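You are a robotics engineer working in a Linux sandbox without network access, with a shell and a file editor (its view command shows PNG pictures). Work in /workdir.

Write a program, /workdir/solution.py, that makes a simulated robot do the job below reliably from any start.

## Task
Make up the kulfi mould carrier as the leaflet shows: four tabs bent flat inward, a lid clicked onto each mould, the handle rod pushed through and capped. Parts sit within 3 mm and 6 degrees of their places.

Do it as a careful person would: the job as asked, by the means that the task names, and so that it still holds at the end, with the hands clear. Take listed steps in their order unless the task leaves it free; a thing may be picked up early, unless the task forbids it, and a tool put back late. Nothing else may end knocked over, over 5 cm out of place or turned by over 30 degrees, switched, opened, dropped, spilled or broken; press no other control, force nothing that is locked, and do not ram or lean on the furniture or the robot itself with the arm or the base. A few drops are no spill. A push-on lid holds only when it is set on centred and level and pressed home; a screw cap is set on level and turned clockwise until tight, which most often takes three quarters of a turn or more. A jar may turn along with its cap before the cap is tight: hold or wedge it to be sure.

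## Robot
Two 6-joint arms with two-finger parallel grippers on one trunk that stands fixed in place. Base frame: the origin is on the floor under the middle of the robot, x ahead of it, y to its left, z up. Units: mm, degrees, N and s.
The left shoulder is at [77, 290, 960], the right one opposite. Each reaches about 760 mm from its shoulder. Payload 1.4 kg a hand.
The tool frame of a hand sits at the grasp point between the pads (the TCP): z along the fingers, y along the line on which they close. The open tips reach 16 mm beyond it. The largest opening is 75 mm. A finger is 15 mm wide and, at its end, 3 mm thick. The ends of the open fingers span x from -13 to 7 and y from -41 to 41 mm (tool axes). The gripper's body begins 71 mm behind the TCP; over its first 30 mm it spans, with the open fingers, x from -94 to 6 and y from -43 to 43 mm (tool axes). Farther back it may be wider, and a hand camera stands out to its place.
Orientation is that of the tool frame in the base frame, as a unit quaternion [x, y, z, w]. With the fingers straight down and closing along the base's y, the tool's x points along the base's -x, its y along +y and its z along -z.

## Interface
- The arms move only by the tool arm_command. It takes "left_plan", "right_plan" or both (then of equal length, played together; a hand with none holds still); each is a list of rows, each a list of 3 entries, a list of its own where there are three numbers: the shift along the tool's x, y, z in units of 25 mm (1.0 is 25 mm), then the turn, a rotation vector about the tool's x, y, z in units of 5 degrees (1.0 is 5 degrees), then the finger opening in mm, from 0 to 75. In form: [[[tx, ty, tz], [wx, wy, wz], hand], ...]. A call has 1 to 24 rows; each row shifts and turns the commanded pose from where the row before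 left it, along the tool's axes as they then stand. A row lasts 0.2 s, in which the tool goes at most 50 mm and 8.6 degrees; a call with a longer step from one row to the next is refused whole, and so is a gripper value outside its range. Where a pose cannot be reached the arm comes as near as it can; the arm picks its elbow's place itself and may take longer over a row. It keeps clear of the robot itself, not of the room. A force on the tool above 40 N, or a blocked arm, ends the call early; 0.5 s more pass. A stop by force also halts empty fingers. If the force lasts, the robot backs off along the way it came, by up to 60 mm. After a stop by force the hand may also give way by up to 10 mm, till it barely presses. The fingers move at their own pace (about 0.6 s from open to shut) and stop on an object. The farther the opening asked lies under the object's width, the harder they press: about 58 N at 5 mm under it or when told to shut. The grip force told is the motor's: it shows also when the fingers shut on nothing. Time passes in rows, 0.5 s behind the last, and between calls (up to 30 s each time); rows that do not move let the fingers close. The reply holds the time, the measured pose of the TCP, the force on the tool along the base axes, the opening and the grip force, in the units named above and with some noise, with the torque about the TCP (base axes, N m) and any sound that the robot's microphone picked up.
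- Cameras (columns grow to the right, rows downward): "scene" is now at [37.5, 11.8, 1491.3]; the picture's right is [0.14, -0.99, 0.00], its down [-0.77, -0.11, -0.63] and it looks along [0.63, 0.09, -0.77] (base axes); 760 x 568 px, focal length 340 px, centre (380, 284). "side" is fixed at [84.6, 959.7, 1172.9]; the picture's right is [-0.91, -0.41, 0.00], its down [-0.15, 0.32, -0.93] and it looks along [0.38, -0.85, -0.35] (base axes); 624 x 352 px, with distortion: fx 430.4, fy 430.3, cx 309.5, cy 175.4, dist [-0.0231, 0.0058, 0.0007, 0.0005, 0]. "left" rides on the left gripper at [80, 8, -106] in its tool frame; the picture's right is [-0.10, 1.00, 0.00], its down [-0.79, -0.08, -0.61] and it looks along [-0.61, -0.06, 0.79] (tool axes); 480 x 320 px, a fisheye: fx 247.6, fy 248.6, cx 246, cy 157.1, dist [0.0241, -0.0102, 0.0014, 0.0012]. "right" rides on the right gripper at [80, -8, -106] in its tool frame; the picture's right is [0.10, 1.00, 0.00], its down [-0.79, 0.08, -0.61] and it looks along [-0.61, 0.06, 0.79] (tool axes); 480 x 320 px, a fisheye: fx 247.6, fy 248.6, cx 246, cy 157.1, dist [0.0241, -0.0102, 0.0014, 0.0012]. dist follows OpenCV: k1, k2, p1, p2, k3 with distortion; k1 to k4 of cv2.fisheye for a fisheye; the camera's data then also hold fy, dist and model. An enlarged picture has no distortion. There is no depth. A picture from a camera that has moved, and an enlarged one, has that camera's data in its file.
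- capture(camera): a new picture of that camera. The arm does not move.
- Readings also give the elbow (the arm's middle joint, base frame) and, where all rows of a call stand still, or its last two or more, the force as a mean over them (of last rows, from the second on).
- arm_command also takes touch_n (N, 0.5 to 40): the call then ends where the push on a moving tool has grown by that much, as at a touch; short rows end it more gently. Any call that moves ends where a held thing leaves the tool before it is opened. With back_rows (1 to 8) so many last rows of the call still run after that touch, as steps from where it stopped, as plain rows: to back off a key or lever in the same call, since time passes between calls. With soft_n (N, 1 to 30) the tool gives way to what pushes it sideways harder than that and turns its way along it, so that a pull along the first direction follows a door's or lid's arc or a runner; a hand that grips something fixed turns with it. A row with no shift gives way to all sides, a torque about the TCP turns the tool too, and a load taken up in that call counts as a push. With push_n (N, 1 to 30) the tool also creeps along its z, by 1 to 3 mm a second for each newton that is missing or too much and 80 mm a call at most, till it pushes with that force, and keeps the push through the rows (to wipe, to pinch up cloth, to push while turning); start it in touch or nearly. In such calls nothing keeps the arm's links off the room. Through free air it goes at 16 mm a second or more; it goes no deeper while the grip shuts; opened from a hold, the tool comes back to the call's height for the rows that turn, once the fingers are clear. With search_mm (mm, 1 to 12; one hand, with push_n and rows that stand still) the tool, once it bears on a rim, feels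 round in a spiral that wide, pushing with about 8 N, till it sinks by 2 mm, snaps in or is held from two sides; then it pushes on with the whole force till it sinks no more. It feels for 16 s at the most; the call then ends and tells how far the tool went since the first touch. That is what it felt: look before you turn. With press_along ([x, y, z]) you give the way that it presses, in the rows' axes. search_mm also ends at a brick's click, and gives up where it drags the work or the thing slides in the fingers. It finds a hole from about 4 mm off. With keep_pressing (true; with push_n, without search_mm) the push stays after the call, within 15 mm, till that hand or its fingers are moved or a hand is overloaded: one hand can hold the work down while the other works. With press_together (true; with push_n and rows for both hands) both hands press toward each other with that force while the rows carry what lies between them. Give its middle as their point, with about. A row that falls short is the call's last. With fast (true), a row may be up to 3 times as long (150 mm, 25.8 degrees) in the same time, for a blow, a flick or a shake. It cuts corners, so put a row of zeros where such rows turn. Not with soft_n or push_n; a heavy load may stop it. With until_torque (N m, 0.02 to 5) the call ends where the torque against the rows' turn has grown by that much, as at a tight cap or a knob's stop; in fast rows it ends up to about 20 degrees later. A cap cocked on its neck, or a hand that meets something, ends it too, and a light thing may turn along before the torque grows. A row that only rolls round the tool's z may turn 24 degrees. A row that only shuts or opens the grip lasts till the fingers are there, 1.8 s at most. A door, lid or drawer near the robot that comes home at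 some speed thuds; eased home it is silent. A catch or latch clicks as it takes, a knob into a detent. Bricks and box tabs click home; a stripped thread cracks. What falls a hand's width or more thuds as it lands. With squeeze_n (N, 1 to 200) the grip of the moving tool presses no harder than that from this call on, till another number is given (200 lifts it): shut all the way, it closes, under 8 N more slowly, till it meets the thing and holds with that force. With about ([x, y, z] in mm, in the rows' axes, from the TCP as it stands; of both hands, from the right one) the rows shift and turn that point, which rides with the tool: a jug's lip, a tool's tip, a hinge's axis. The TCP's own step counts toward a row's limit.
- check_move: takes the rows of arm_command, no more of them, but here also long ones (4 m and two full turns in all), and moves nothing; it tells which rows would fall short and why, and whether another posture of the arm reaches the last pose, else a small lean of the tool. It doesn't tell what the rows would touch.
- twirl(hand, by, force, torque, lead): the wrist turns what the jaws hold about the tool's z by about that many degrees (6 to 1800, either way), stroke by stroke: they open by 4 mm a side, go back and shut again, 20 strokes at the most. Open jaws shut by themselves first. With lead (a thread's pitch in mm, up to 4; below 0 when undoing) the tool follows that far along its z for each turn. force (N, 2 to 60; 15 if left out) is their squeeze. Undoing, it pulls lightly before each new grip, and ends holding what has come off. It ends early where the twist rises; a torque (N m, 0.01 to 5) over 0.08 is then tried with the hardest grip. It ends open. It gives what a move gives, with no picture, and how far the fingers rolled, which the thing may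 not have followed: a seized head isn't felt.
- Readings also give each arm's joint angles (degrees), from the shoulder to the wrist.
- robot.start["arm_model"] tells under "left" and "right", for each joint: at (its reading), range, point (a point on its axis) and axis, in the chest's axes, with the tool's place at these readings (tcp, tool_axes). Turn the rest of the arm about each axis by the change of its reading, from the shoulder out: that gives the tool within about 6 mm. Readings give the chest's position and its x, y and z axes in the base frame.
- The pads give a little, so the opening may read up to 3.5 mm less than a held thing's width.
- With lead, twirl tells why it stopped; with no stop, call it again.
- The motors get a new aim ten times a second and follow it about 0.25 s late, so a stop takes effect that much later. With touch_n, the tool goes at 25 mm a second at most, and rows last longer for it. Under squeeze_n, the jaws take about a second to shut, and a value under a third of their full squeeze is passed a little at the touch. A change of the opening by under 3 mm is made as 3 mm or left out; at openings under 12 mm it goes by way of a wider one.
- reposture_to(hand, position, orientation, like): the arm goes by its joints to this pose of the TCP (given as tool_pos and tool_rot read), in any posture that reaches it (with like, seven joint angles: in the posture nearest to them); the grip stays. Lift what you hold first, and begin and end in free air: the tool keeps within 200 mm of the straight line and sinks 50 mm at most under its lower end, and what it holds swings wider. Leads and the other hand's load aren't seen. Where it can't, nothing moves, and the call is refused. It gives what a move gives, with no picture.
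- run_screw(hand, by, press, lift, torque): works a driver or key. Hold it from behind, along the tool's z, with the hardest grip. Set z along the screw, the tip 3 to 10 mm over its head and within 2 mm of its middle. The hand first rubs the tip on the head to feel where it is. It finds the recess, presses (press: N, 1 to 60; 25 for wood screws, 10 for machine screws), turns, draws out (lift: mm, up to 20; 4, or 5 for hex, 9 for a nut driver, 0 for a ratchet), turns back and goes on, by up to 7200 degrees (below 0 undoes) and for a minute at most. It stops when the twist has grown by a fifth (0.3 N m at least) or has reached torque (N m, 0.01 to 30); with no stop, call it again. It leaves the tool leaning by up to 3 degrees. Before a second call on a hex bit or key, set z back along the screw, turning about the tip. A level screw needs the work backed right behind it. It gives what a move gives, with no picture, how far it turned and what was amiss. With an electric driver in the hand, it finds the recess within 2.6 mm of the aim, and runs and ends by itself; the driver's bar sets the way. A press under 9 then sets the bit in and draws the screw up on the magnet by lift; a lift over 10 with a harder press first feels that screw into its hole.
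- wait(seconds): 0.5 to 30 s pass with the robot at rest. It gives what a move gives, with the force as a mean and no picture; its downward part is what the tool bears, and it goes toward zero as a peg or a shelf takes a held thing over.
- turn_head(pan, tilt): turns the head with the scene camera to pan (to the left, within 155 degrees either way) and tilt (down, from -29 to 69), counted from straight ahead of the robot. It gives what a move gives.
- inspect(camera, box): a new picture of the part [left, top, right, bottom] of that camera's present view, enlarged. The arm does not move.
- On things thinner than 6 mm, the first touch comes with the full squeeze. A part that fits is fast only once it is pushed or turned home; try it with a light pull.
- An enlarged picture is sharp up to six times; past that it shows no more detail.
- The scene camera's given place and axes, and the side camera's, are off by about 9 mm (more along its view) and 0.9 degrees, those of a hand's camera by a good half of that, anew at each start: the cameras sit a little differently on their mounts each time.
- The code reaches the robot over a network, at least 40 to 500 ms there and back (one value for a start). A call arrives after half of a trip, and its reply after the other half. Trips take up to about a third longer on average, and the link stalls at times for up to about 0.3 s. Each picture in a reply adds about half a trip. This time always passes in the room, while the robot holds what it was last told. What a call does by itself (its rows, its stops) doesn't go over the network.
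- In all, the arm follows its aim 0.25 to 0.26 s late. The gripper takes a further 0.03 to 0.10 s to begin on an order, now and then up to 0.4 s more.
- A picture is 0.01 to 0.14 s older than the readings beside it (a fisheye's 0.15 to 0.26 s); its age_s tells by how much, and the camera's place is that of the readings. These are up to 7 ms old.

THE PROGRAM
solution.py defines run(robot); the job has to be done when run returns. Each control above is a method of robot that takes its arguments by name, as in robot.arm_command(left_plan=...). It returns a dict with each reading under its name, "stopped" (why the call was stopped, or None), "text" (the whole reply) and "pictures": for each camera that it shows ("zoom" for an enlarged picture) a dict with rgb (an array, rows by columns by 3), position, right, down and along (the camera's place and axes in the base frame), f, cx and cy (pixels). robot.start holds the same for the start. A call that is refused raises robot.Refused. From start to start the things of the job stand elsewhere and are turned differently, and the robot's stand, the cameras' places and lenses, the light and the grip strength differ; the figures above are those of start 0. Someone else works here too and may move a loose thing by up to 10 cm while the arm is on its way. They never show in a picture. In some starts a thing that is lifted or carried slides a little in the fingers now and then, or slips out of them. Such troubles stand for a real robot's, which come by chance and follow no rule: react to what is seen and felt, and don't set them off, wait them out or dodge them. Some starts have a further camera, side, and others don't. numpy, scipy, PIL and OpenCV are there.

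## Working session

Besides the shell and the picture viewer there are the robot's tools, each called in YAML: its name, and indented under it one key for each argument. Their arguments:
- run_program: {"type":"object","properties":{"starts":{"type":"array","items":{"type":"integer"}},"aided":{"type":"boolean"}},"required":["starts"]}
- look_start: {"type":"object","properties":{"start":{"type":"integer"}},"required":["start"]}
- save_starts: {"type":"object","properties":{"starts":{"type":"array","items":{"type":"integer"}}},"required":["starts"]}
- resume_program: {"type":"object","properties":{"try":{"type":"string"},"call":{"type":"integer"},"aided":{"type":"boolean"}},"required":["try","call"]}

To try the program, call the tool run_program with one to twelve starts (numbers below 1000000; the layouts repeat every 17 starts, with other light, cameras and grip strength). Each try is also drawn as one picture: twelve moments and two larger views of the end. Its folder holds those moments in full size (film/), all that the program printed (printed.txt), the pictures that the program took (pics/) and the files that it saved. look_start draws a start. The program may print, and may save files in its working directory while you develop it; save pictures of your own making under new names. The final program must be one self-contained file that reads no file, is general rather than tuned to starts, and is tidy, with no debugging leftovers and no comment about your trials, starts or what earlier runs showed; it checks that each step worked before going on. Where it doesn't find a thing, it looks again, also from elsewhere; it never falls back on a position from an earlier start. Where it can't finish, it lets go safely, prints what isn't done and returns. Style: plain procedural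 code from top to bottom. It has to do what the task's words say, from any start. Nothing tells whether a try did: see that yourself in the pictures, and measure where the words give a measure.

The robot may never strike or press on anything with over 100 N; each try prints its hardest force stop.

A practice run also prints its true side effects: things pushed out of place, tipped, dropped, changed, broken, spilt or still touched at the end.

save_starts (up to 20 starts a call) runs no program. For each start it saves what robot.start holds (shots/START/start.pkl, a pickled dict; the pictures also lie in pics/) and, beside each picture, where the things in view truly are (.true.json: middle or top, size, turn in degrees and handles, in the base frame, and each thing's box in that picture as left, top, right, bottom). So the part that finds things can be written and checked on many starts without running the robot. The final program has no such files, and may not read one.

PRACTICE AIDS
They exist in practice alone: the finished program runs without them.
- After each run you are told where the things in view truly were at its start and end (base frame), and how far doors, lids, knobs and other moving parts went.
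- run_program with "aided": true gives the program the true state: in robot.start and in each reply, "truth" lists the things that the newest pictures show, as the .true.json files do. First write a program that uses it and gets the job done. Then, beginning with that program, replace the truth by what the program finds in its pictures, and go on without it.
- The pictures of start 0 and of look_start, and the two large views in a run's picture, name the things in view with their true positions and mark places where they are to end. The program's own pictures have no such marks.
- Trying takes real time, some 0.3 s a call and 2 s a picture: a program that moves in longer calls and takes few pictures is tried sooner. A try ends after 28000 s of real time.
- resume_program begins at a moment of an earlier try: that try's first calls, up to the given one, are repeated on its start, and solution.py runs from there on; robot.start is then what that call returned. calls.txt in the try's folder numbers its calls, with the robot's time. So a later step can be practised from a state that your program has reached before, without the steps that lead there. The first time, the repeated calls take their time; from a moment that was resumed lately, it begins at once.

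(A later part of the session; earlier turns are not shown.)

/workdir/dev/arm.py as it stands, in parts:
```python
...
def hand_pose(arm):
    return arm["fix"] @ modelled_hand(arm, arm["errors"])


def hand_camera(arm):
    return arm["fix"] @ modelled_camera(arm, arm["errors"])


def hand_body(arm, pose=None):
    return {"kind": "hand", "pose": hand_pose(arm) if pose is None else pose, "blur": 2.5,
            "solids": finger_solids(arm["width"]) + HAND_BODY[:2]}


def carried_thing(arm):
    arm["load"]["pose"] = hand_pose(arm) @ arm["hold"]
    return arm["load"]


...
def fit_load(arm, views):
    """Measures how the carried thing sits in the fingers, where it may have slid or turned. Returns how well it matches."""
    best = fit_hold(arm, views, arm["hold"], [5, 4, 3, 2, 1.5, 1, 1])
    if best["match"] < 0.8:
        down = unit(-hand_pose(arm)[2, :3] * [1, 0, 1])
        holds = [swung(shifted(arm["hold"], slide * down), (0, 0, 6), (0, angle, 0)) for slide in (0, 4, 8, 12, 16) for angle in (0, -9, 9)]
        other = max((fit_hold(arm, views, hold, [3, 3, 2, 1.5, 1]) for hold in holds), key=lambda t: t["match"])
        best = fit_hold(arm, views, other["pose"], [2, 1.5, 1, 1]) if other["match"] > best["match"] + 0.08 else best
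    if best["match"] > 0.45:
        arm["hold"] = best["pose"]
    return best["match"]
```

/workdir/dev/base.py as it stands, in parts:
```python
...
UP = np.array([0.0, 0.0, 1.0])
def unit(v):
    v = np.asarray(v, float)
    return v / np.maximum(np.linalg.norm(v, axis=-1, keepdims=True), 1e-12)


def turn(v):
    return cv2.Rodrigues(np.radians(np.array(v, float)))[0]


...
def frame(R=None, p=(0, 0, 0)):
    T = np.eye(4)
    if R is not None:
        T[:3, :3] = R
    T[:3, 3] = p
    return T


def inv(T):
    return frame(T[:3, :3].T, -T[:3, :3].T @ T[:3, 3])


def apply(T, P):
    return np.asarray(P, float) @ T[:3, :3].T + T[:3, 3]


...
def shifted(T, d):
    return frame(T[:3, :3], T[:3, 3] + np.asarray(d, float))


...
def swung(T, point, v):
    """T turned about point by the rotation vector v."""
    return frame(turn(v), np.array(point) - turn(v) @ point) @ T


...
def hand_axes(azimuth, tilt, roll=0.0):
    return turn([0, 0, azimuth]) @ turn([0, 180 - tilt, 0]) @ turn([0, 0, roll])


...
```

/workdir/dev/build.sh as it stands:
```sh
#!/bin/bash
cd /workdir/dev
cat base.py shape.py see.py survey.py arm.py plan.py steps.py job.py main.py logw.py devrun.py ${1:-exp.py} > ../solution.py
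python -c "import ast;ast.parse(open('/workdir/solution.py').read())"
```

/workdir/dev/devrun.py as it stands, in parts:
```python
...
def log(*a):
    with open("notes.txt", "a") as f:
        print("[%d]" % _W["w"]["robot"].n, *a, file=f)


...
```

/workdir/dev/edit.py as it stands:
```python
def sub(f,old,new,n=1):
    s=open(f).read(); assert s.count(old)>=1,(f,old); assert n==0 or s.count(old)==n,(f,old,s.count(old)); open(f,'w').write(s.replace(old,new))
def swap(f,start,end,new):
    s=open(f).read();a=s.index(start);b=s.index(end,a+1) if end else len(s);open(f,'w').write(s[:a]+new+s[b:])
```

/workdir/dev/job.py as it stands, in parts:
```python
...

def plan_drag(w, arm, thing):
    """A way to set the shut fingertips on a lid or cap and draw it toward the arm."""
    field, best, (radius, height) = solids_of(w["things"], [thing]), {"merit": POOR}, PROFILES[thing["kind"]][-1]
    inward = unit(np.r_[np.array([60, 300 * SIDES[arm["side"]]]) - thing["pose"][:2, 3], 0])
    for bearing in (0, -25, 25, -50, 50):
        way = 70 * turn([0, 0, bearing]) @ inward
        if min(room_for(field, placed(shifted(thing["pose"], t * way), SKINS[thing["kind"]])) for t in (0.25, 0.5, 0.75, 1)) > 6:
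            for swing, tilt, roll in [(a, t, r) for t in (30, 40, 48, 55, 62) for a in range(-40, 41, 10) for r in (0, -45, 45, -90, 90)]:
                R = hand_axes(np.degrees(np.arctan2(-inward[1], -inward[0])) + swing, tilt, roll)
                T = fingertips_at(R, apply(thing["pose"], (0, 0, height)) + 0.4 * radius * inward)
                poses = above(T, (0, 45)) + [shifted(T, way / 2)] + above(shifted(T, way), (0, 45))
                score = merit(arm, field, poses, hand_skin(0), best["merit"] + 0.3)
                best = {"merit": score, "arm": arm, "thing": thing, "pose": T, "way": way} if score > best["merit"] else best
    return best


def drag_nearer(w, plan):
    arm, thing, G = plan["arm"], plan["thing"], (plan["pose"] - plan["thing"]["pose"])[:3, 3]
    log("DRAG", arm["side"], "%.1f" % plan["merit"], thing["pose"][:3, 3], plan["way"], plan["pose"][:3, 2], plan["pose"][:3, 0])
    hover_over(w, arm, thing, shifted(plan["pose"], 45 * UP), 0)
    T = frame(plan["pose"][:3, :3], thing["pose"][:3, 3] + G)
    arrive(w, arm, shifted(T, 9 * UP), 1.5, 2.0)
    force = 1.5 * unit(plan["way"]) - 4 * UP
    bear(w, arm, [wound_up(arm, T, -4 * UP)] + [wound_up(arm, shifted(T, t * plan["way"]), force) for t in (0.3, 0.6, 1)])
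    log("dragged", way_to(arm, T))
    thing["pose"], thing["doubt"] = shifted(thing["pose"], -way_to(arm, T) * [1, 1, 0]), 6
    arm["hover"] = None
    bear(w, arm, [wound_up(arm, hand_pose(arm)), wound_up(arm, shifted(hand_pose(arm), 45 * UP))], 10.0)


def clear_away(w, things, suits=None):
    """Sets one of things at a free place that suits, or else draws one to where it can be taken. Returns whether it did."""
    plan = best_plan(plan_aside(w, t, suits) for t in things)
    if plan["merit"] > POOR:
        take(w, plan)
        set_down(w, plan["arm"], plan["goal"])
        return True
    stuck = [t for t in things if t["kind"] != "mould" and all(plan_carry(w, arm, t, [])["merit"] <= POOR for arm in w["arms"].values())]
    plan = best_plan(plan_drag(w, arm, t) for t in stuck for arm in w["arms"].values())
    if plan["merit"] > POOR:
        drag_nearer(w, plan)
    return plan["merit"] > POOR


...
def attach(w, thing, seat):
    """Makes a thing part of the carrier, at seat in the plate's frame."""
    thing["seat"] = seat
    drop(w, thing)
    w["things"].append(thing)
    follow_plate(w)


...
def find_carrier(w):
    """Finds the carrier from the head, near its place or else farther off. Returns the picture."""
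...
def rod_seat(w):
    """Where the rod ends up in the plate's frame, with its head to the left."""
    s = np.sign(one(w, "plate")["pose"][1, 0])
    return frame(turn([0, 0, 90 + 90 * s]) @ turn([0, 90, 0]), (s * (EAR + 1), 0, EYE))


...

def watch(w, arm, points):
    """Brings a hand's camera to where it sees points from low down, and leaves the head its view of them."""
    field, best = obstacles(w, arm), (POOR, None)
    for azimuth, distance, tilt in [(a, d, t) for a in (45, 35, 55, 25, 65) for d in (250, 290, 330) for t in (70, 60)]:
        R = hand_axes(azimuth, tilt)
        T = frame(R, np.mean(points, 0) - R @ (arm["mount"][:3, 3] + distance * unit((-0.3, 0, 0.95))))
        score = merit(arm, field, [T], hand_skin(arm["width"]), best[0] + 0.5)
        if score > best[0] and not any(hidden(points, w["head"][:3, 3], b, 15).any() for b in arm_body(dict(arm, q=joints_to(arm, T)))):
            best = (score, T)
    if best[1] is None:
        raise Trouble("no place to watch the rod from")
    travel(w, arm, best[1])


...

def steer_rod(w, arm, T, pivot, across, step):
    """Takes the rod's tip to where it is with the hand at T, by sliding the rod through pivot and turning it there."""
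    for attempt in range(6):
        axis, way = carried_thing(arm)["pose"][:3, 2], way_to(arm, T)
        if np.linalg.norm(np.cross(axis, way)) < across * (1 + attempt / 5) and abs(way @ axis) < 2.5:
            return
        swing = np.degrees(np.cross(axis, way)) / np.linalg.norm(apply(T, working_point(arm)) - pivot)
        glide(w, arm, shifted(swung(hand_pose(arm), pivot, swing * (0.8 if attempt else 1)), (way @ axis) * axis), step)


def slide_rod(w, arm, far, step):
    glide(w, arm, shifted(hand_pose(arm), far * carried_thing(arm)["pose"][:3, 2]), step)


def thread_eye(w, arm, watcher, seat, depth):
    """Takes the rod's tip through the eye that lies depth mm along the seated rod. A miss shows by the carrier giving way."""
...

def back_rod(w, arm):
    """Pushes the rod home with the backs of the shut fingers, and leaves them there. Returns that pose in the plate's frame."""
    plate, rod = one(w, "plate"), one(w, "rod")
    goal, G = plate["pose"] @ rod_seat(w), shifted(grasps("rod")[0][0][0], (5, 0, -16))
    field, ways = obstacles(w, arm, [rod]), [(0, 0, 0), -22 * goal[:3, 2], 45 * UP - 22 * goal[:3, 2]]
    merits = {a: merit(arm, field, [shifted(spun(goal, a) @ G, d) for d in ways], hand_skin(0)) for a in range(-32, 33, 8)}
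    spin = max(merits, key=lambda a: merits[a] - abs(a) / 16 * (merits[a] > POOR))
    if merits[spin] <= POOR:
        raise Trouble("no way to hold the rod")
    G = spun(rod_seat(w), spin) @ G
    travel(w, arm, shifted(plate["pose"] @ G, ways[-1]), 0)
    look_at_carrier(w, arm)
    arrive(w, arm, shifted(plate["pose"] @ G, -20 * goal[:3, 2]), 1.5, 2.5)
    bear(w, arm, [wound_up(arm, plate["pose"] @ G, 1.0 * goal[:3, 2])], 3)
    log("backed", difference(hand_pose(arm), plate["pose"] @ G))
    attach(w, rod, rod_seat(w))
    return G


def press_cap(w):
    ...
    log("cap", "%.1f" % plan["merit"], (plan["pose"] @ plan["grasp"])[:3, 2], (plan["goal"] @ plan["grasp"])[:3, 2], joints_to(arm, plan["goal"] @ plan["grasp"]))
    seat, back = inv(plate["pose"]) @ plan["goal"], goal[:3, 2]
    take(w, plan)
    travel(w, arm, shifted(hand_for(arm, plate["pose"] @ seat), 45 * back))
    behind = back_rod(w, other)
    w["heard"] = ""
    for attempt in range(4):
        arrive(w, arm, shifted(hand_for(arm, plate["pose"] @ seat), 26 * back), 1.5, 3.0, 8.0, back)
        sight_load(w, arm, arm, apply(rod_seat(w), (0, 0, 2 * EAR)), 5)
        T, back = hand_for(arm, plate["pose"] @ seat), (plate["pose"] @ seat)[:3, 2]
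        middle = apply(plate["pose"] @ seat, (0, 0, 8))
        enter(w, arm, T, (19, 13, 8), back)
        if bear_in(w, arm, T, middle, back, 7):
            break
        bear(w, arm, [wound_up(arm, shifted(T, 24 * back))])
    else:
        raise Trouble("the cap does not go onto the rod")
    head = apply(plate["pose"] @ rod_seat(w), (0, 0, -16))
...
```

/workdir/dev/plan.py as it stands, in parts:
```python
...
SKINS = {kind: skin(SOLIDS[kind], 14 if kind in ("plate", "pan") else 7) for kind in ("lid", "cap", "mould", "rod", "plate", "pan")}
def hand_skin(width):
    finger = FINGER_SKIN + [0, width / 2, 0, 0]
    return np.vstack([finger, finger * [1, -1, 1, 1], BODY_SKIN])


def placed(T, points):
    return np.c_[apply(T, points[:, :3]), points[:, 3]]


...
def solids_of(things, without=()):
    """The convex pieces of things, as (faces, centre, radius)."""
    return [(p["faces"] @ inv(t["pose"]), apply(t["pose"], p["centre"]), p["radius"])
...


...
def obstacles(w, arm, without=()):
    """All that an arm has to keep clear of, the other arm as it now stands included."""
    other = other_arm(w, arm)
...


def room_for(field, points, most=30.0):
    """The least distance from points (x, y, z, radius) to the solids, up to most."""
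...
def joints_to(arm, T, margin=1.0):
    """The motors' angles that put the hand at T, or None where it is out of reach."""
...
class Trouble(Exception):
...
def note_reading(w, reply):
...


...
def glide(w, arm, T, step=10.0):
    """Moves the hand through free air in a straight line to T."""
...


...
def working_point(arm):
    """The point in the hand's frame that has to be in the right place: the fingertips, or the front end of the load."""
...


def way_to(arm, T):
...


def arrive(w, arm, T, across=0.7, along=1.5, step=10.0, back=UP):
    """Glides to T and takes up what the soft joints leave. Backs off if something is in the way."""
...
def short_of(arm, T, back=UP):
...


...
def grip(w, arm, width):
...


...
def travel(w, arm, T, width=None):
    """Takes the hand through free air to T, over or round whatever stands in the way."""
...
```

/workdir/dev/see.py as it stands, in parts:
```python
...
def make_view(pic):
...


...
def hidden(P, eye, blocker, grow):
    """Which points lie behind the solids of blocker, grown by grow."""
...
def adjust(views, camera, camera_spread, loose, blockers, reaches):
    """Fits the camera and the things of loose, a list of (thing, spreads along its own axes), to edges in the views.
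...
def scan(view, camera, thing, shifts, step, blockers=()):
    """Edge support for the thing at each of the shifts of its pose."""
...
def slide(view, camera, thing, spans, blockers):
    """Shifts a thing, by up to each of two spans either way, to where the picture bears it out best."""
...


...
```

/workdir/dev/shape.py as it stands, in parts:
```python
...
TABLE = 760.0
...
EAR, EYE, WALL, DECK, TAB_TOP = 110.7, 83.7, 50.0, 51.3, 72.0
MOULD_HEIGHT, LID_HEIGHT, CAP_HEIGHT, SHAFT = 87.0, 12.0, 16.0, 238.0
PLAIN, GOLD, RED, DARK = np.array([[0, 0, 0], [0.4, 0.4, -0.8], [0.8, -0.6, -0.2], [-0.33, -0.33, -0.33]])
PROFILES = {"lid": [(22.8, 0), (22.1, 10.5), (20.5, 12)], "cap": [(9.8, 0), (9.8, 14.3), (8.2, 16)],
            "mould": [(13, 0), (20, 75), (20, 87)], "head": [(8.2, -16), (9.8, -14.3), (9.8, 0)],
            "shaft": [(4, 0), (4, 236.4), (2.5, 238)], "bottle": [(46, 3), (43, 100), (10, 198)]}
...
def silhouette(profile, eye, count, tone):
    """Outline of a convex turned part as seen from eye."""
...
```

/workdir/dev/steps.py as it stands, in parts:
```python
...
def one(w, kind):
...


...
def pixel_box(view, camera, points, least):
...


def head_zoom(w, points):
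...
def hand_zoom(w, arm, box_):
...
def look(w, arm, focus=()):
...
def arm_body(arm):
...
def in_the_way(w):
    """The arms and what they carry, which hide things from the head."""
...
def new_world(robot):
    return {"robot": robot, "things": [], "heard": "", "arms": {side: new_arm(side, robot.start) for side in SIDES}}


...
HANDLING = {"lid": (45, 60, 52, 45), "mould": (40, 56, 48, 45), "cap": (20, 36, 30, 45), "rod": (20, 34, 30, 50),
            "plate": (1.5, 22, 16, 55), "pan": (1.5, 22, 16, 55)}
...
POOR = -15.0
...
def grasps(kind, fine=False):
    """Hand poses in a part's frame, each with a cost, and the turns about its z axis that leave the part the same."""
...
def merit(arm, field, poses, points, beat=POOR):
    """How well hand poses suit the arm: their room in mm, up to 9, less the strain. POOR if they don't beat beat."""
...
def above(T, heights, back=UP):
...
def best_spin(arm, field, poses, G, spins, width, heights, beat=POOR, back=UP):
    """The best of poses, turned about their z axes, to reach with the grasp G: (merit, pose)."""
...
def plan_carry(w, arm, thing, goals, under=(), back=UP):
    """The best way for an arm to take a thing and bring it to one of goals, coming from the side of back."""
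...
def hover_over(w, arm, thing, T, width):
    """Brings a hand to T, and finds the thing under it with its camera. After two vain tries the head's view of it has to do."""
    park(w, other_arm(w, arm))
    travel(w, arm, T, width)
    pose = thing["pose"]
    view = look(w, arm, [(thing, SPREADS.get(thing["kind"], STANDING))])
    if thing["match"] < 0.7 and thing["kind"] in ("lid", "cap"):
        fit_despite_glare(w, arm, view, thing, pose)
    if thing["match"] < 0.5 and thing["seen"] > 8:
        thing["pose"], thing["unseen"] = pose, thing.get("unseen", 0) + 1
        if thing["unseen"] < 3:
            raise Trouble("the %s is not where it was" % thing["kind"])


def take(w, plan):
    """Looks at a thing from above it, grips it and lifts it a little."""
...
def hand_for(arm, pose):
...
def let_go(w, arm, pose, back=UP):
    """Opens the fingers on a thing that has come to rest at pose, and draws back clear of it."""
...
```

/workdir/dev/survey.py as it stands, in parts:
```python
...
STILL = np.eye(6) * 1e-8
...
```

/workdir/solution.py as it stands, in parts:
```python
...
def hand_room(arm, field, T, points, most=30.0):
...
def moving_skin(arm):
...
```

View /workdir/dev/a.png

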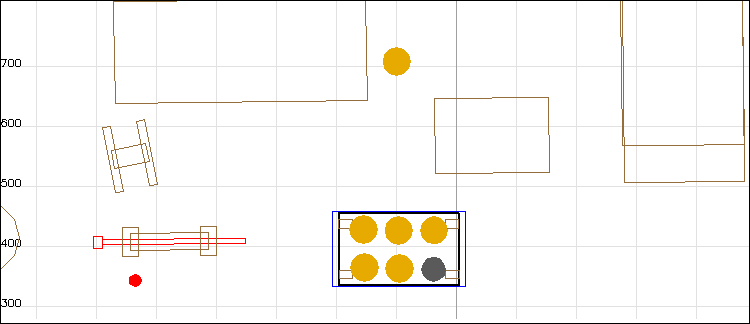

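```bash
cd /workdir/dev; python - <<'E'
from edit import *
sub('steps.py','thing["match"] < 0.7 and thing["kind"] in ("lid", "cap")','thing["match"] < 0.75 and thing["kind"] in ("lid", "cap")')
swap('job.py','def plan_drag(','def clear_away','''def plan_drag(w, arm, thing):
    """A way to nip a lid or cap that lies too far off for a full grip, and to draw it nearer along the table."""
    field, best, radius = solids_of(w["things"], [thing]), {"merit": POOR}, PROFILES[thing["kind"]][0][0]
    width, (options, spins) = HANDLING[thing["kind"]][2] + 1, grasps(thing["kind"], True)
    for shallow, cost in ((-0.1, 0), (0.1, 0.5), (0.25, 2), (0.35, 4)):
        for G in [shifted(G, (-6.5 - shallow * radius, 0, 0)) for G, _ in options[6:]]:
            score, pose = best_spin(arm, field, [thing["pose"]], G, spins, width, (0, 15, 45), best["merit"] + cost)
            for way in [-far * pose[:3, :3] @ turn([0, 0, a])[0] for far in (70, 45) for a in (0, -25, 25, -50, 50)] if score > POOR else ():
                poses = [shifted(pose @ G, way / 2)] + above(shifted(pose @ G, way), (0, 45))
                room = min(room_for(field, placed(shifted(pose, t * way), SKINS[thing["kind"]])) for t in (0.25, 0.5, 0.75, 1))
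                if room > 5 and score - cost > best["merit"] and merit(arm, field, poses, hand_skin(width)) > score - 3:
                    best = {"merit": score - cost, "arm": arm, "thing": thing, "pose": pose, "grasp": G, "way": way}
    return best


def drag_nearer(w, plan):
    arm, thing, G = plan["arm"], plan["thing"], plan["grasp"]
    size, _, width, hover = HANDLING[thing["kind"]]
    log("DRAG", arm["side"], "%.1f" % plan["merit"], thing["pose"][:3, 3], plan["way"], G[:3, 3], (plan["pose"] @ G)[:3, 2])
    thing["pose"] = plan["pose"]
    hover_over(w, arm, thing, shifted(thing["pose"] @ G, hover * UP), width + 1)
    T = thing["pose"] @ G
    arrive(w, arm, shifted(T, 20 * UP), 1.0, 3.0)
    arrive(w, arm, T, 1.0, 1.0, 5.0)
    grip(w, arm, 0.8 * size)
    log("nipped", arm["width"], way_to(arm, T))
    glide(w, arm, shifted(T, plan["way"] + 2 * UP), 6.0)
    thing.update(pose=shifted(thing["pose"], -way_to(arm, T) * [1, 1, 0]), doubt=6, unseen=0)
    arm["hover"] = None
    grip(w, arm, width + 1)
    glide(w, arm, shifted(hand_pose(arm), hover * UP))


''')
swap('job.py','def watch(w, arm, points):','def steer_rod(','''def watch(w, arm, eye, axis):
    """Brings a hand's camera to where it sees an eye from low down, clear of the head's view. Returns its picture without the rod."""
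    field, best, points = obstacles(w, arm), (POOR, None), np.array([eye, eye - 40 * axis])
    for azimuth, distance, tilt in [(a, d, t) for a in (45, 35, 55, 25, 65) for d in (250, 290, 330) for t in (70, 60)]:
        R = hand_axes(azimuth, tilt)
        T = frame(R, np.mean(points, 0) - R @ (arm["mount"][:3, 3] + distance * unit((-0.3, 0, 0.95))))
        score = merit(arm, field, [T], hand_skin(arm["width"]), best[0] + 0.5)
        if score > best[0] and not any(hidden(points, w["head"][:3, 3], b, 15).any() for b in arm_body(dict(arm, q=joints_to(arm, T)))):
            best = (score, T)
    if best[1] is None:
        raise Trouble("no place to watch the rod from")
    travel(w, arm, best[1])
    note_reading(w, w["robot"].wait(seconds=1.5))
    box_ = pixel_box(arm["lens"], hand_camera(arm), cloud([eye - 25 * axis], 58), 40)
    return dict(hand_zoom(w, arm, box_), box=box_)


def cloud(points, radius):
    return np.array([p + radius * d for p in points for d in np.vstack([np.eye(3), -np.eye(3)])])


def changes(view, before):
    """A picture that is dark where a view differs from an earlier one of the same scene."""
    now, then, near = np.log(view["soft"]), np.log(before["soft"]), np.ones((5, 5))
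    now -= np.median(now - then, axis=(0, 1))
    excess = np.maximum(now - cv2.dilate(then, near), cv2.erode(then, near) - now).max(2)
    return make_view(dict(view, rgb=np.dstack([200 - 150 * np.clip(excess / 0.06 - 0.3, 0, 1)] * 3)))


def with_end_moved(arm, change):
    """The load's pose if its front end were off by change; a rod swings about its head."""
    pose = carried_thing(arm)["pose"]
    if arm["load"]["kind"] == "cap":
        return shifted(pose, change)
    swing = swung(pose, pose[:3, 3], np.degrees(np.cross(pose[:3, 2], change) / SHAFT))
    return shifted(swing, change + SHAFT * (pose - swing)[:3, 2])


def front_end(kind, pose, eye, tone):
    """The end of a rod or cap that goes in first, as a thing of its own. A rod may show by its shading alone."""
    if kind == "cap":
        return {"kind": "cap", "pose": pose}
    pose = pose @ frame(None, (0, 0, SHAFT))
    M = silhouette([(4, -44), (4, -30), (4, -16), (4, -1.6), (2.5, 0)], apply(inv(pose), eye), 24, tone)
    M = M[(M[:, 2] > -2) | (abs(M[:, 5]) > 0.9)]
    shading = M[(M[:, 2] < -4) & (eye[2] > TABLE + 500)] * [0.5, 0.5, 1, 1, 1, 1, 1, 1, 1]
    return {"kind": "tip", "pose": pose, "outline": np.vstack([M, shading]), "middle": (0, 0, -20)}


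def camera_on_plate(view, camera, plate, blockers):
    """The camera, shifted so that the plate is where the picture shows it. None if it does not show."""
    seen = dict(plate)
    slide(view, camera, seen, 8 * camera[:3, :2].T, blockers)
    adjust([view], camera, STILL, [(seen, [2, 2, 2, 0.01, 0.01, 0.01])], blockers + [seen], [3, 2, 1.5, 1, 0.7])
    log("on plate %.2f/%d" % (seen["match"], seen["seen"]), (seen["pose"] - plate["pose"])[:3, 3])
    return shifted(camera, (plate["pose"] - seen["pose"])[:3, 3]) if seen["match"] > 0.5 and seen["seen"] > 10 else None


def end_shift(arm, views, blockers, far):
    """How far from its supposed place the views, (picture, camera, tone), show the load's front end, and how well each does."""
    axis = carried_thing(arm)["pose"][:3, 2]
    side = unit(np.cross(UP, axis))
    axes = np.array([side, np.cross(axis, side), axis])

    def search(change, spans, step):
        shifts = np.stack(np.meshgrid(*[np.arange(-s, s + 0.1, step) for s in spans]), -1).reshape(-1, 3) @ axes
        pose, kind = with_end_moved(arm, change), arm["load"]["kind"]
        support = np.array([scan(v, camera, front_end(kind, pose, camera[:3, 3], tone), shifts, step, blockers) for v, camera, tone in views])
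        score = support.sum(0) - 0.004 * np.linalg.norm(change + shifts, axis=1)
        return score.max(), change + shifts[score.argmax()], support[:, score.argmax()]

    rough = max((search(k * 12 * axes[1], (min(far, 12), min(far, 6), 6), 1.2) for k in range(-(far // 12), far // 12 + 1)), key=lambda r: r[0])
    log("end", *rough[1:])
    return search(rough[1], (1.5, 1.5, 1.5), 0.25)[1:]


def sight_load(w, arm, watcher, target, far, before=None):
    """Corrects how the load is held from two pictures of its front end next to target, given the watcher's picture without it.

    Returns the size of the change, or None if the pictures do not both show the end."""
    plate, camera = one(w, "plate"), hand_camera(watcher)
    points = cloud([apply(plate["pose"], target), apply(hand_pose(arm), working_point(arm))], 25 + far / 2)
    close = hand_zoom(w, watcher, before["box"] if before else pixel_box(watcher["lens"], camera, points, 40))
    parts = [t for t in w["things"] if "seat" in t] + [hand_body(a) for a in w["arms"].values()]
    views = []
    for view, camera, blockers in ((close, camera, parts), (head_zoom(w, points), w["head"], parts + in_the_way(w))):
        camera = camera_on_plate(view, camera, plate, blockers + [arm["load"]])
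        if camera is not None:
            views += [(view, camera, PLAIN)] + ([(changes(view, before), camera, DARK)] if before and view is close else [])
    change, support = end_shift(arm, views, parts + [plate], far) if views else (None, [0])
    log("end", change, support)
    if len(views) < (3 if before else 1) or min(support[-1], max(support[:2])) < 0.25:
        return None
    arm["hold"] = inv(hand_pose(arm)) @ with_end_moved(arm, change)
    return np.linalg.norm(change)


''')
E
grep -n "def thread_eye" -A75 job.py | head -5
```

```text
645:def thread_eye(w, arm, watcher, seat, depth):
646-    """Takes the rod's tip through the eye that lies depth mm along the seated rod. A miss shows by the carrier giving way."""
647-    plate, target = one(w, "plate"), apply(seat, (0, 0, depth))
648-
649-    def line_up():
```

```bash
cd /workdir/dev; python - <<'E'
from edit import *
sub('job.py','''    if len(views) < (3 if before else 1) or min(support[-1], max(support[:2])) < 0.25:
        return None
''','''    if max(support) < 0.25 or before and (len(views) < 3 or min(support[1:]) < 0.25):
        return None
''')
sub('job.py','''    for azimuth, distance, tilt in [(a, d, t) for a in (45, 35, 55, 25, 65) for d in (250, 290, 330) for t in (70, 60)]:
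''','''    for azimuth, distance, tilt in [(a, d, t) for a in np.roll((45, 35, 55, 25, 65), -w["blind"]) for d in (250, 290, 330) for t in (70, 60)]:
''')
sub('steps.py','"heard": "", ','"heard": "", "blind": 0, ')
swap('job.py','def thread_eye(','def back_rod(','''def thread_eye(w, arm, watcher, seat, depth, before):
    """Takes the rod's tip through the eye that lies depth mm along the seated rod. A miss shows by the carrier giving way."""
    plate, target = one(w, "plate"), apply(seat, (0, 0, depth))

    def line_up():
        return hand_for(arm, plate["pose"] @ seat @ frame(None, (0, 0, depth - SHAFT))), -(plate["pose"] @ seat)[:3, 2]

    def stop_short(short, across, aside=(0, 0, 0)):
        T, back = line_up()
        if depth:
            steer_rod(w, arm, shifted(T, short * back + aside), (plate["pose"] @ seat)[:3, 3], across, 6.0)
        else:
            arrive(w, arm, shifted(T, short * back + aside), across, 1 + across, 6.0, back)

    find_carrier(w)
    for x, z in ((0, 0), (0, 0), (0, 2), (0, -2), (2, 0), (-2, 0), (0, 3.5), (0, -3.5)):
        for far in (12 if depth else 42, 12, 12, 24, 12):
            stop_short(24, 2.0)
            change = sight_load(w, arm, watcher, target, far, before)
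            if change is not None and change < 3:
                break
        else:
            w["blind"] += 1
            raise Trouble("the rod's tip is not to be seen at the ear")
        stop_short(4.5, 0.9, (x, 0, z))
        log("before eye", way_to(arm, line_up()[0]), arm["force"])
        slide_rod(w, arm, short_of(arm, *line_up()) + 12, 2.5)
        find_carrier(w)
        if short_of(arm, *line_up()) < -6.5:
            sight_load(w, arm, watcher, target, 3, before)
        log("eye", way_to(arm, line_up()[0]), arm["force"])
        if short_of(arm, *line_up()) < -6.5:
            return
        slide_rod(w, arm, short_of(arm, *line_up()) - 22, 5.0)
        find_carrier(w)
    raise Trouble("the rod does not go through an eye")


def push_rod(w):
    arm, watcher, plate, rod = w["arms"]["left"], w["arms"]["right"], one(w, "plate"), one(w, "rod")
    if rod is None:
        raise Trouble("the rod is missing")
    if "seat" in rod:
        return
    goal = plate["pose"] @ rod_seat(w)
    plan = plan_carry(w, arm, rod, [goal], [], -goal[:3, 2])
    if plan["merit"] <= POOR:
        raise Trouble("no way to take the rod")
    log("rod", "%.1f" % plan["merit"], (plan["pose"] @ plan["grasp"])[:3, 2], (plan["goal"] @ plan["grasp"])[:3, 2])
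    seat, axis = inv(plate["pose"]) @ plan["goal"], goal[:3, 2]

    def along(short):
        return hand_for(arm, plate["pose"] @ seat @ frame(None, (0, 0, -short)))

    take(w, plan)
    T = along(SHAFT + 37)
    travel(w, arm, swung(T, T[:3, 3], 22 * np.cross(axis, UP)))
    before = watch(w, watcher, (plate["pose"] @ seat)[:3, 3], axis)
    travel(w, arm, T)
    look(w, arm)
    thread_eye(w, arm, watcher, seat, 0, before)
    before = watch(w, watcher, apply(plate["pose"] @ seat, (0, 0, 2 * EAR)), axis)
    for short in (195, 155, 115):
        glide(w, arm, along(short), 8.0)
        log("along", way_to(arm, along(short)), arm["force"])
    steer_rod(w, arm, along(75), (plate["pose"] @ seat)[:3, 3], 3.0, 8.0)
    thread_eye(w, arm, watcher, seat, 2 * EAR, before)
    seat = seat @ frame(None, (0, 0, -short_of(arm, along(0), -axis)))
    let_go(w, arm, plate["pose"] @ seat)
    attach(w, rod, seat)


''')
sub('job.py','''        sight_load(w, arm, arm, apply(rod_seat(w), (0, 0, 2 * EAR)), 5)
''','''        if sight_load(w, arm, arm, apply(rod_seat(w), (0, 0, 2 * EAR)), 5) is None:
            raise Trouble("the cap is not to be seen at the ear")
''')
sub('arm.py','''        holds = [swung(shifted(arm["hold"], slide * down), (0, 0, 6), (0, angle, 0)) for slide in (0, 4, 8, 12, 16) for angle in (0, -9, 9)]
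''','''        angles = (0,) if arm["load"]["kind"] == "rod" else (0, -9, 9)
        holds = [swung(shifted(arm["hold"], slide * down), (0, 0, 6), (0, angle, 0)) for slide in (0, 4, 8, 12, 16) for angle in angles]
''')
E
cat >> devrun.py <<'E'


import copy as _copy
_sight_load = sight_load


def sight_load(w, arm, watcher, target, far, before=None):
    carried_thing(arm)
    state = _copy.deepcopy({k: v for k, v in w.items() if k not in ("robot", "wide")})
    out = _sight_load(w, arm, watcher, target, far, before)
    with open("sights.pkl", "ab") as f:
        _pickle.dump((w["robot"].n, state, arm["side"], watcher["side"], target, far, before and before["box"], arm["hold"]), f)
    return out
E
cat > exp6.py <<'E'
FROM = "*"
def bend_tabs(w): pass
def set_moulds(w): pass
def press_lids(w): pass
E
./build.sh exp6.py; grep -h "rod" ../runs/028_start{24,28,29,25,26,32,50,31,22}/notes.txt | grep -E "load rod|\] rod" | cut -c1-150
```

```text
[445] rod 4.4 [ 0.72  0.24 -0.66] [ 0.52  0.19 -0.83]
[455] load rod 0.89 [ 0.06  0.07  0.37  0.17  0.81 -0.01]
[494] rod 6.1 [ 0.53  0.07 -0.85] [-0.14 -0.   -0.99]
[505] load rod 0.88 [-0.35 -0.45 -0.8   0.23  0.02  0.  ]
[509] rod 6.2 [ 0.14  0.02 -0.99] [-0. -0. -1.]
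[520] load rod 0.89 [-1.42  0.11 -0.08 -0.23  0.07  0.02]
[508] rod 6.3 [ 0.14 -0.01 -0.99] [ 0.74 -0.   -0.67]
[517] load rod 0.83 [-1.23  0.6  -0.77 -0.47 -0.01 -0.  ]
[558] rod 6.3 [ 0.14 -0.02 -0.99] [ 0.83  0.03 -0.56]
[570] load rod 0.88 [-0.37  0.55  0.   -0.16  1.89  0.03]
[507] rod 6.4 [ 0.41 -0.03 -0.91] [ 0.83  0.04 -0.56]
[518] load rod 0.79 [-2.54  0.56 -1.63 -0.24 -0.28 -0.01]
[484] rod 4.0 [-0.23  0.25 -0.94] [ 0.52  0.2  -0.83]
[495] load rod 0.86 [-0.17  0.35 -1.35 -0.39 -0.    0.  ]
[485] rod 6.3 [ 0.14  0.02 -0.99] [ 0.9   0.01 -0.44]
[497] load rod 0.82 [ 0.93  0.54  0.01 -0.11  8.83 -0.  ]
[531] rod 6.2 [ 0.27  0.04 -0.96] [-0.14 -0.   -0.99]
[543] load rod 0.89 [-1.31  0.06  2.97  0.2  -0.38  0.01]
[654] rod 6.2 [-0.  0. -1.] [ 0. -0. -1.]
[666] rod 6.2 [ 0.  0. -1.] [ 0. -0. -1.]
[676] rod 6.2 [ 0.  0. -1.] [ 0. -0. -1.]
[686] rod 6.2 [ 0.  0. -1.] [ 0. -0. -1.]
[696] rod 6.2 [ 0.  0. -1.] [ 0. -0. -1.]
[705] rod 6.2 [-0.14  0.03 -0.99] [ 0. -0. -1.]
[721] rod 2.9 [ 0.14 -0.02 -0.99] [ 0. -0. -1.]
[733] rod 6.2 [-0.  0. -1.] [ 0. -0. -1.]
[743] rod 6.2 [ 0.  0. -1.] [ 0. -0. -1.]
[752] rod 6.2 [ 0.  0. -1.] [ 0. -0. -1.]
[762] rod 6.2 [ 0.  0. -1.] [ 0. -0. -1.]
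[771] rod 6.2 [ 0.  0. -1.] [ 0. -0. -1.]
[781] rod 6.2 [ 0.  0. -1.] [ 0. -0. -1.]
[790] rod 6.2 [ 0.  0. -1.] [ 0. -0. -1.]
[800] rod 6.2 [ 0.  0. -1.] [ 0. -0. -1.]
```

```bash
cd /workdir/dev; python - <<'E'
from edit import *
sub('job.py','''    travel(w, arm, swung(T, T[:3, 3], 22 * np.cross(axis, UP)))
''','''    aloft = [swung(T, T[:3, 3], 22 * np.cross(axis, UP)), shifted(T, 90 * UP), shifted(T, (-90, 0, 60))]
    travel(w, arm, max(aloft, key=lambda P: hand_room(arm, solids_of(w["things"]), P, moving_skin(arm), 15)))
''')
E
./build.sh exp6.py; cp ../solution.py old/031.py
```

```text
(no output)
```

run_program:
  starts: [22,24,31,20]

```text
start 22: the program ran to its end; ended at 534 s after 317 calls; force stops 0; side effects: none; picture: runs/031_start22/film.png
truly, at the start (base frame, mm): carrier pan middle [454.0, 237.0, 786.0], turned -179.0 degrees; hole plate middle [544.0, 580.0, 824.0], turned -96.0 degrees; kulfi mould middle [586.0, 110.0, 803.0], turned -26.0 degrees; kulfi mould middle [699.0, -55.0, 803.0], turned -88.0 degrees; kulfi mould middle [691.0, 57.0, 803.0], turned -139.0 degrees; kulfi mould middle [475.0, 124.0, 803.0], turned -34.0 degrees; kulfi mould middle [588.0, -159.0, 803.0], turned 74.0 degrees; kulfi mould middle [395.0, -219.0, 803.0], turned -93.0 degrees; handle rod middle [384.0, 495.0, 780.0], turned -172.0 degrees; mould lid middle [395.0, 55.0, 766.0], turned -90.0 degrees; mould lid middle [395.0, -23.0, 766.0], turned 117.0 degrees; mould lid middle [377.0, -93.0, 766.0], turned 90.0 degrees; mould lid middle [468.0, 27.0, 766.0], turned -92.0 degrees; mould lid middle [352.0, 125.0, 766.0], turned -20.0 degrees; mould lid middle [451.0, -139.0, 766.0], turned -112.0 degrees; rod cap middle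 [602.0, 301.0, 768.0], turned 22.0 degrees
truly, at the end (base frame, mm): carrier pan middle [407.0, 129.0, 786.0], turned -92.0 degrees; hole plate middle [407.0, 128.0, 858.0], turned -93.0 degrees; kulfi mould middle [586.0, 110.0, 803.0], turned -26.0 degrees; kulfi mould middle [699.0, -55.0, 803.0], turned -88.0 degrees; kulfi mould middle [691.0, 57.0, 803.0], turned -139.0 degrees; kulfi mould middle [474.0, 370.0, 803.0], turned 3.0 degrees; kulfi mould middle [588.0, -159.0, 803.0], turned 74.0 degrees; kulfi mould middle [395.0, -219.0, 803.0], turned -93.0 degrees; handle rod middle [407.0, 130.0, 894.0], turned 177.0 degrees; mould lid middle [350.0, -289.0, 766.0], turned -150.0 degrees; mould lid middle [395.0, -23.0, 766.0], turned 117.0 degrees; mould lid middle [377.0, -93.0, 766.0], turned 90.0 degrees; mould lid middle [351.0, -408.0, 766.0], turned -152.0 degrees; mould lid middle [430.0, -349.0, 766.0], turned -91.0 degrees; mould lid middle [451.0, -139.0, 766.0], turned -112.0 degrees; rod cap middle [400.0, 8.0, 894.0], turned -3.0 degrees
Taking stock, because the cap does not click onto the rod.
Not done: tabs bent flat (0 of 4); moulds in the holes (0 of 6); lids clicked on (0 of 6).

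start 24: the program ran to its end; ended at 528 s after 266 calls; force stops 0; side effects: none; picture: runs/031_start24/film.png
truly, at the start (base frame, mm): carrier pan middle [508.0, 155.0, 786.0], turned -80.0 degrees; hole plate middle [566.0, 542.0, 819.0], turned 88.0 degrees; kulfi mould middle [691.0, -129.0, 803.0], turned 16.0 degrees; kulfi mould middle [495.0, -205.0, 803.0], turned 102.0 degrees; kulfi mould middle [666.0, -215.0, 803.0], turned -168.0 degrees; kulfi mould middle [634.0, 0.0, 803.0], turned -51.0 degrees; kulfi mould middle [616.0, -288.0, 803.0], turned 74.0 degrees; kulfi mould middle [617.0, -124.0, 809.0], turned -99.0 degrees; handle rod middle [439.0, 469.0, 780.0], turned -176.0 degrees; mould lid middle [370.0, -31.0, 766.0], turned -5.0 degrees; mould lid middle [391.0, -122.0, 766.0], turned -123.0 degrees; mould lid middle [423.0, -246.0, 766.0], turned 72.0 degrees; mould lid middle [457.0, -20.0, 766.0], turned 51.0 degrees; mould lid middle [376.0, 73.0, 766.0], turned -51.0 degrees; mould lid middle [527.0, -287.0, 766.0], turned 39.0 degrees; rod cap middle [564.0, 327.0, 768.0], turned -40.0 degrees
truly, at the end (base frame, mm): carrier pan middle [406.0, 93.0, 786.0], turned -89.0 degrees; hole plate middle [405.0, 92.0, 858.0], turned 92.0 degrees; kulfi mould middle [691.0, -129.0, 803.0], turned 16.0 degrees; kulfi mould middle [495.0, -205.0, 803.0], turned 102.0 degrees; kulfi mould middle [666.0, -215.0, 803.0], turned -168.0 degrees; kulfi mould middle [634.0, 0.0, 803.0], turned -51.0 degrees; kulfi mould middle [616.0, -288.0, 803.0], turned 74.0 degrees; kulfi mould middle [617.0, -124.0, 809.0], turned -99.0 degrees; handle rod middle [406.0, 94.0, 894.0], turned -178.0 degrees; mould lid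 middle [370.0, -32.0, 766.0], turned -5.0 degrees; mould lid middle [391.0, -122.0, 766.0], turned -123.0 degrees; mould lid middle [423.0, -246.0, 766.0], turned 72.0 degrees; mould lid middle [457.0, -29.0, 766.0], turned 47.0 degrees; mould lid middle [373.0, -339.0, 766.0], turned -99.0 degrees; mould lid middle [527.0, -287.0, 766.0], turned 39.0 degrees; rod cap middle [409.0, -28.0, 894.0], turned 2.0 degrees
Taking stock, because the cap does not click onto the rod.
Taking stock, because a cap is not on the carrier.
Not done: tabs bent flat (0 of 4); moulds in the holes (0 of 6); lids clicked on (0 of 6); cap clicked on (0 of 1).

start 31: the program ran to its end; ended at 459 s after 261 calls; force stops 0; side effects: none; picture: runs/031_start31/film.png
truly, at the start (base frame, mm): carrier pan middle [508.0, 211.0, 786.0], turned -95.0 degrees; hole plate middle [493.0, 506.0, 824.0], turned -88.0 degrees; kulfi mould middle [514.0, -253.0, 803.0], turned -177.0 degrees; kulfi mould middle [651.0, -49.0, 803.0], turned 10.0 degrees; kulfi mould middle [492.0, 58.0, 803.0], turned 145.0 degrees; kulfi mould middle [585.0, 46.0, 803.0], turned -109.0 degrees; kulfi mould middle [503.0, -75.0, 809.0], turned -90.0 degrees; kulfi mould middle [633.0, -129.0, 803.0], turned 163.0 degrees; handle rod middle [373.0, 397.0, 780.0], turned -168.0 degrees; mould lid middle [340.0, 85.0, 766.0], turned 45.0 degrees; mould lid middle [386.0, 207.0, 766.0], turned 115.0 degrees; mould lid middle [336.0, -172.0, 766.0], turned -79.0 degrees; mould lid middle [361.0, -1.0, 766.0], turned 132.0 degrees; mould lid middle [412.0, -91.0, 766.0], turned -154.0 degrees; mould lid middle [417.0, -190.0, 766.0], turned -163.0 degrees; rod cap middle [361.0, 640.0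, 768.0], turned 67.0 degrees
truly, at the end (base frame, mm): carrier pan middle [445.0, 144.0, 786.0], turned -90.0 degrees; hole plate middle [446.0, 142.0, 858.0], turned -90.0 degrees; kulfi mould middle [514.0, -253.0, 803.0], turned -177.0 degrees; kulfi mould middle [651.0, -49.0, 803.0], turned 10.0 degrees; kulfi mould middle [381.0, -266.0, 803.0], turned 109.0 degrees; kulfi mould middle [585.0, 46.0, 803.0], turned -109.0 degrees; kulfi mould middle [503.0, -75.0, 809.0], turned -90.0 degrees; kulfi mould middle [633.0, -129.0, 803.0], turned 163.0 degrees; handle rod middle [446.0, 144.0, 894.0], turned 180.0 degrees; mould lid middle [340.0, 85.0, 766.0], turned 45.0 degrees; mould lid middle [365.0, -346.0, 766.0], turned 42.0 degrees; mould lid middle [336.0, -172.0, 766.0], turned -79.0 degrees; mould lid middle [361.0, -1.0, 766.0], turned 132.0 degrees; mould lid middle [412.0, -91.0, 766.0], turned -154.0 degrees; mould lid middle [417.0, -190.0, 766.0], turned -163.0 degrees; rod cap middle [446.0, 22.0, 894.0], turned 0.0 degrees
Taking stock, because the cap does not click onto the rod.
Not done: tabs bent flat (0 of 4); moulds in the holes (0 of 6); lids clicked on (0 of 6).

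start 20: the program ran to its end; ended at 461 s after 273 calls; force stops 0; side effects: none; picture: runs/031_start20/film.png
truly, at the start (base frame, mm): carrier pan middle [526.0, 191.0, 786.0], turned -100.0 degrees; hole plate middle [561.0, 518.0, 822.0], turned 88.0 degrees; kulfi mould middle [533.0, 44.0, 803.0], turned -174.0 degrees; kulfi mould middle [685.0, -182.0, 803.0], turned 99.0 degrees; kulfi mould middle [495.0, -239.0, 803.0], turned 176.0 degrees; kulfi mould middle [373.0, 147.0, 803.0], turned -30.0 degrees; kulfi mould middle [604.0, 41.0, 803.0], turned 103.0 degrees; kulfi mould middle [694.0, -98.0, 803.0], turned -20.0 degrees; handle rod middle [432.0, 458.0, 780.0], turned 174.0 degrees; mould lid middle [390.0, 66.0, 766.0], turned -105.0 degrees; mould lid middle [379.0, -86.0, 766.0], turned -84.0 degrees; mould lid middle [384.0, -183.0, 766.0], turned -68.0 degrees; mould lid middle [392.0, -13.0, 766.0], turned -86.0 degrees; mould lid middle [467.0, -77.0, 766.0], turned -104.0 degrees; mould lid middle [473.0, -167.0, 766.0], turned -97.0 degrees; rod cap middle [356.0, 529.0, 768.0], turned -49.0 degrees
truly, at the end (base frame, mm): carrier pan middle [403.0, 139.0, 786.0], turned -90.0 degrees; hole plate middle [404.0, 138.0, 858.0], turned 90.0 degrees; kulfi mould middle [533.0, 44.0, 803.0], turned -174.0 degrees; kulfi mould middle [685.0, -182.0, 803.0], turned 99.0 degrees; kulfi mould middle [495.0, -239.0, 803.0], turned 176.0 degrees; kulfi mould middle [354.0, 339.0, 803.0], turned 6.0 degrees; kulfi mould middle [604.0, 41.0, 803.0], turned 103.0 degrees; kulfi mould middle [694.0, -98.0, 803.0], turned -20.0 degrees; handle rod middle [405.0, 139.0, 894.0], turned -180.0 degrees; mould lid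 middle [397.0, -283.0, 766.0], turned -141.0 degrees; mould lid middle [379.0, -86.0, 766.0], turned -84.0 degrees; mould lid middle [384.0, -183.0, 766.0], turned -68.0 degrees; mould lid middle [392.0, -13.0, 766.0], turned -86.0 degrees; mould lid middle [467.0, -77.0, 766.0], turned -104.0 degrees; mould lid middle [473.0, -167.0, 766.0], turned -97.0 degrees; rod cap middle [406.0, 17.0, 894.0], turned 0.0 degrees
Taking stock, because the cap does not click onto the rod.
Not done: tabs bent flat (0 of 4); moulds in the holes (0 of 6); lids clicked on (0 of 6).
```

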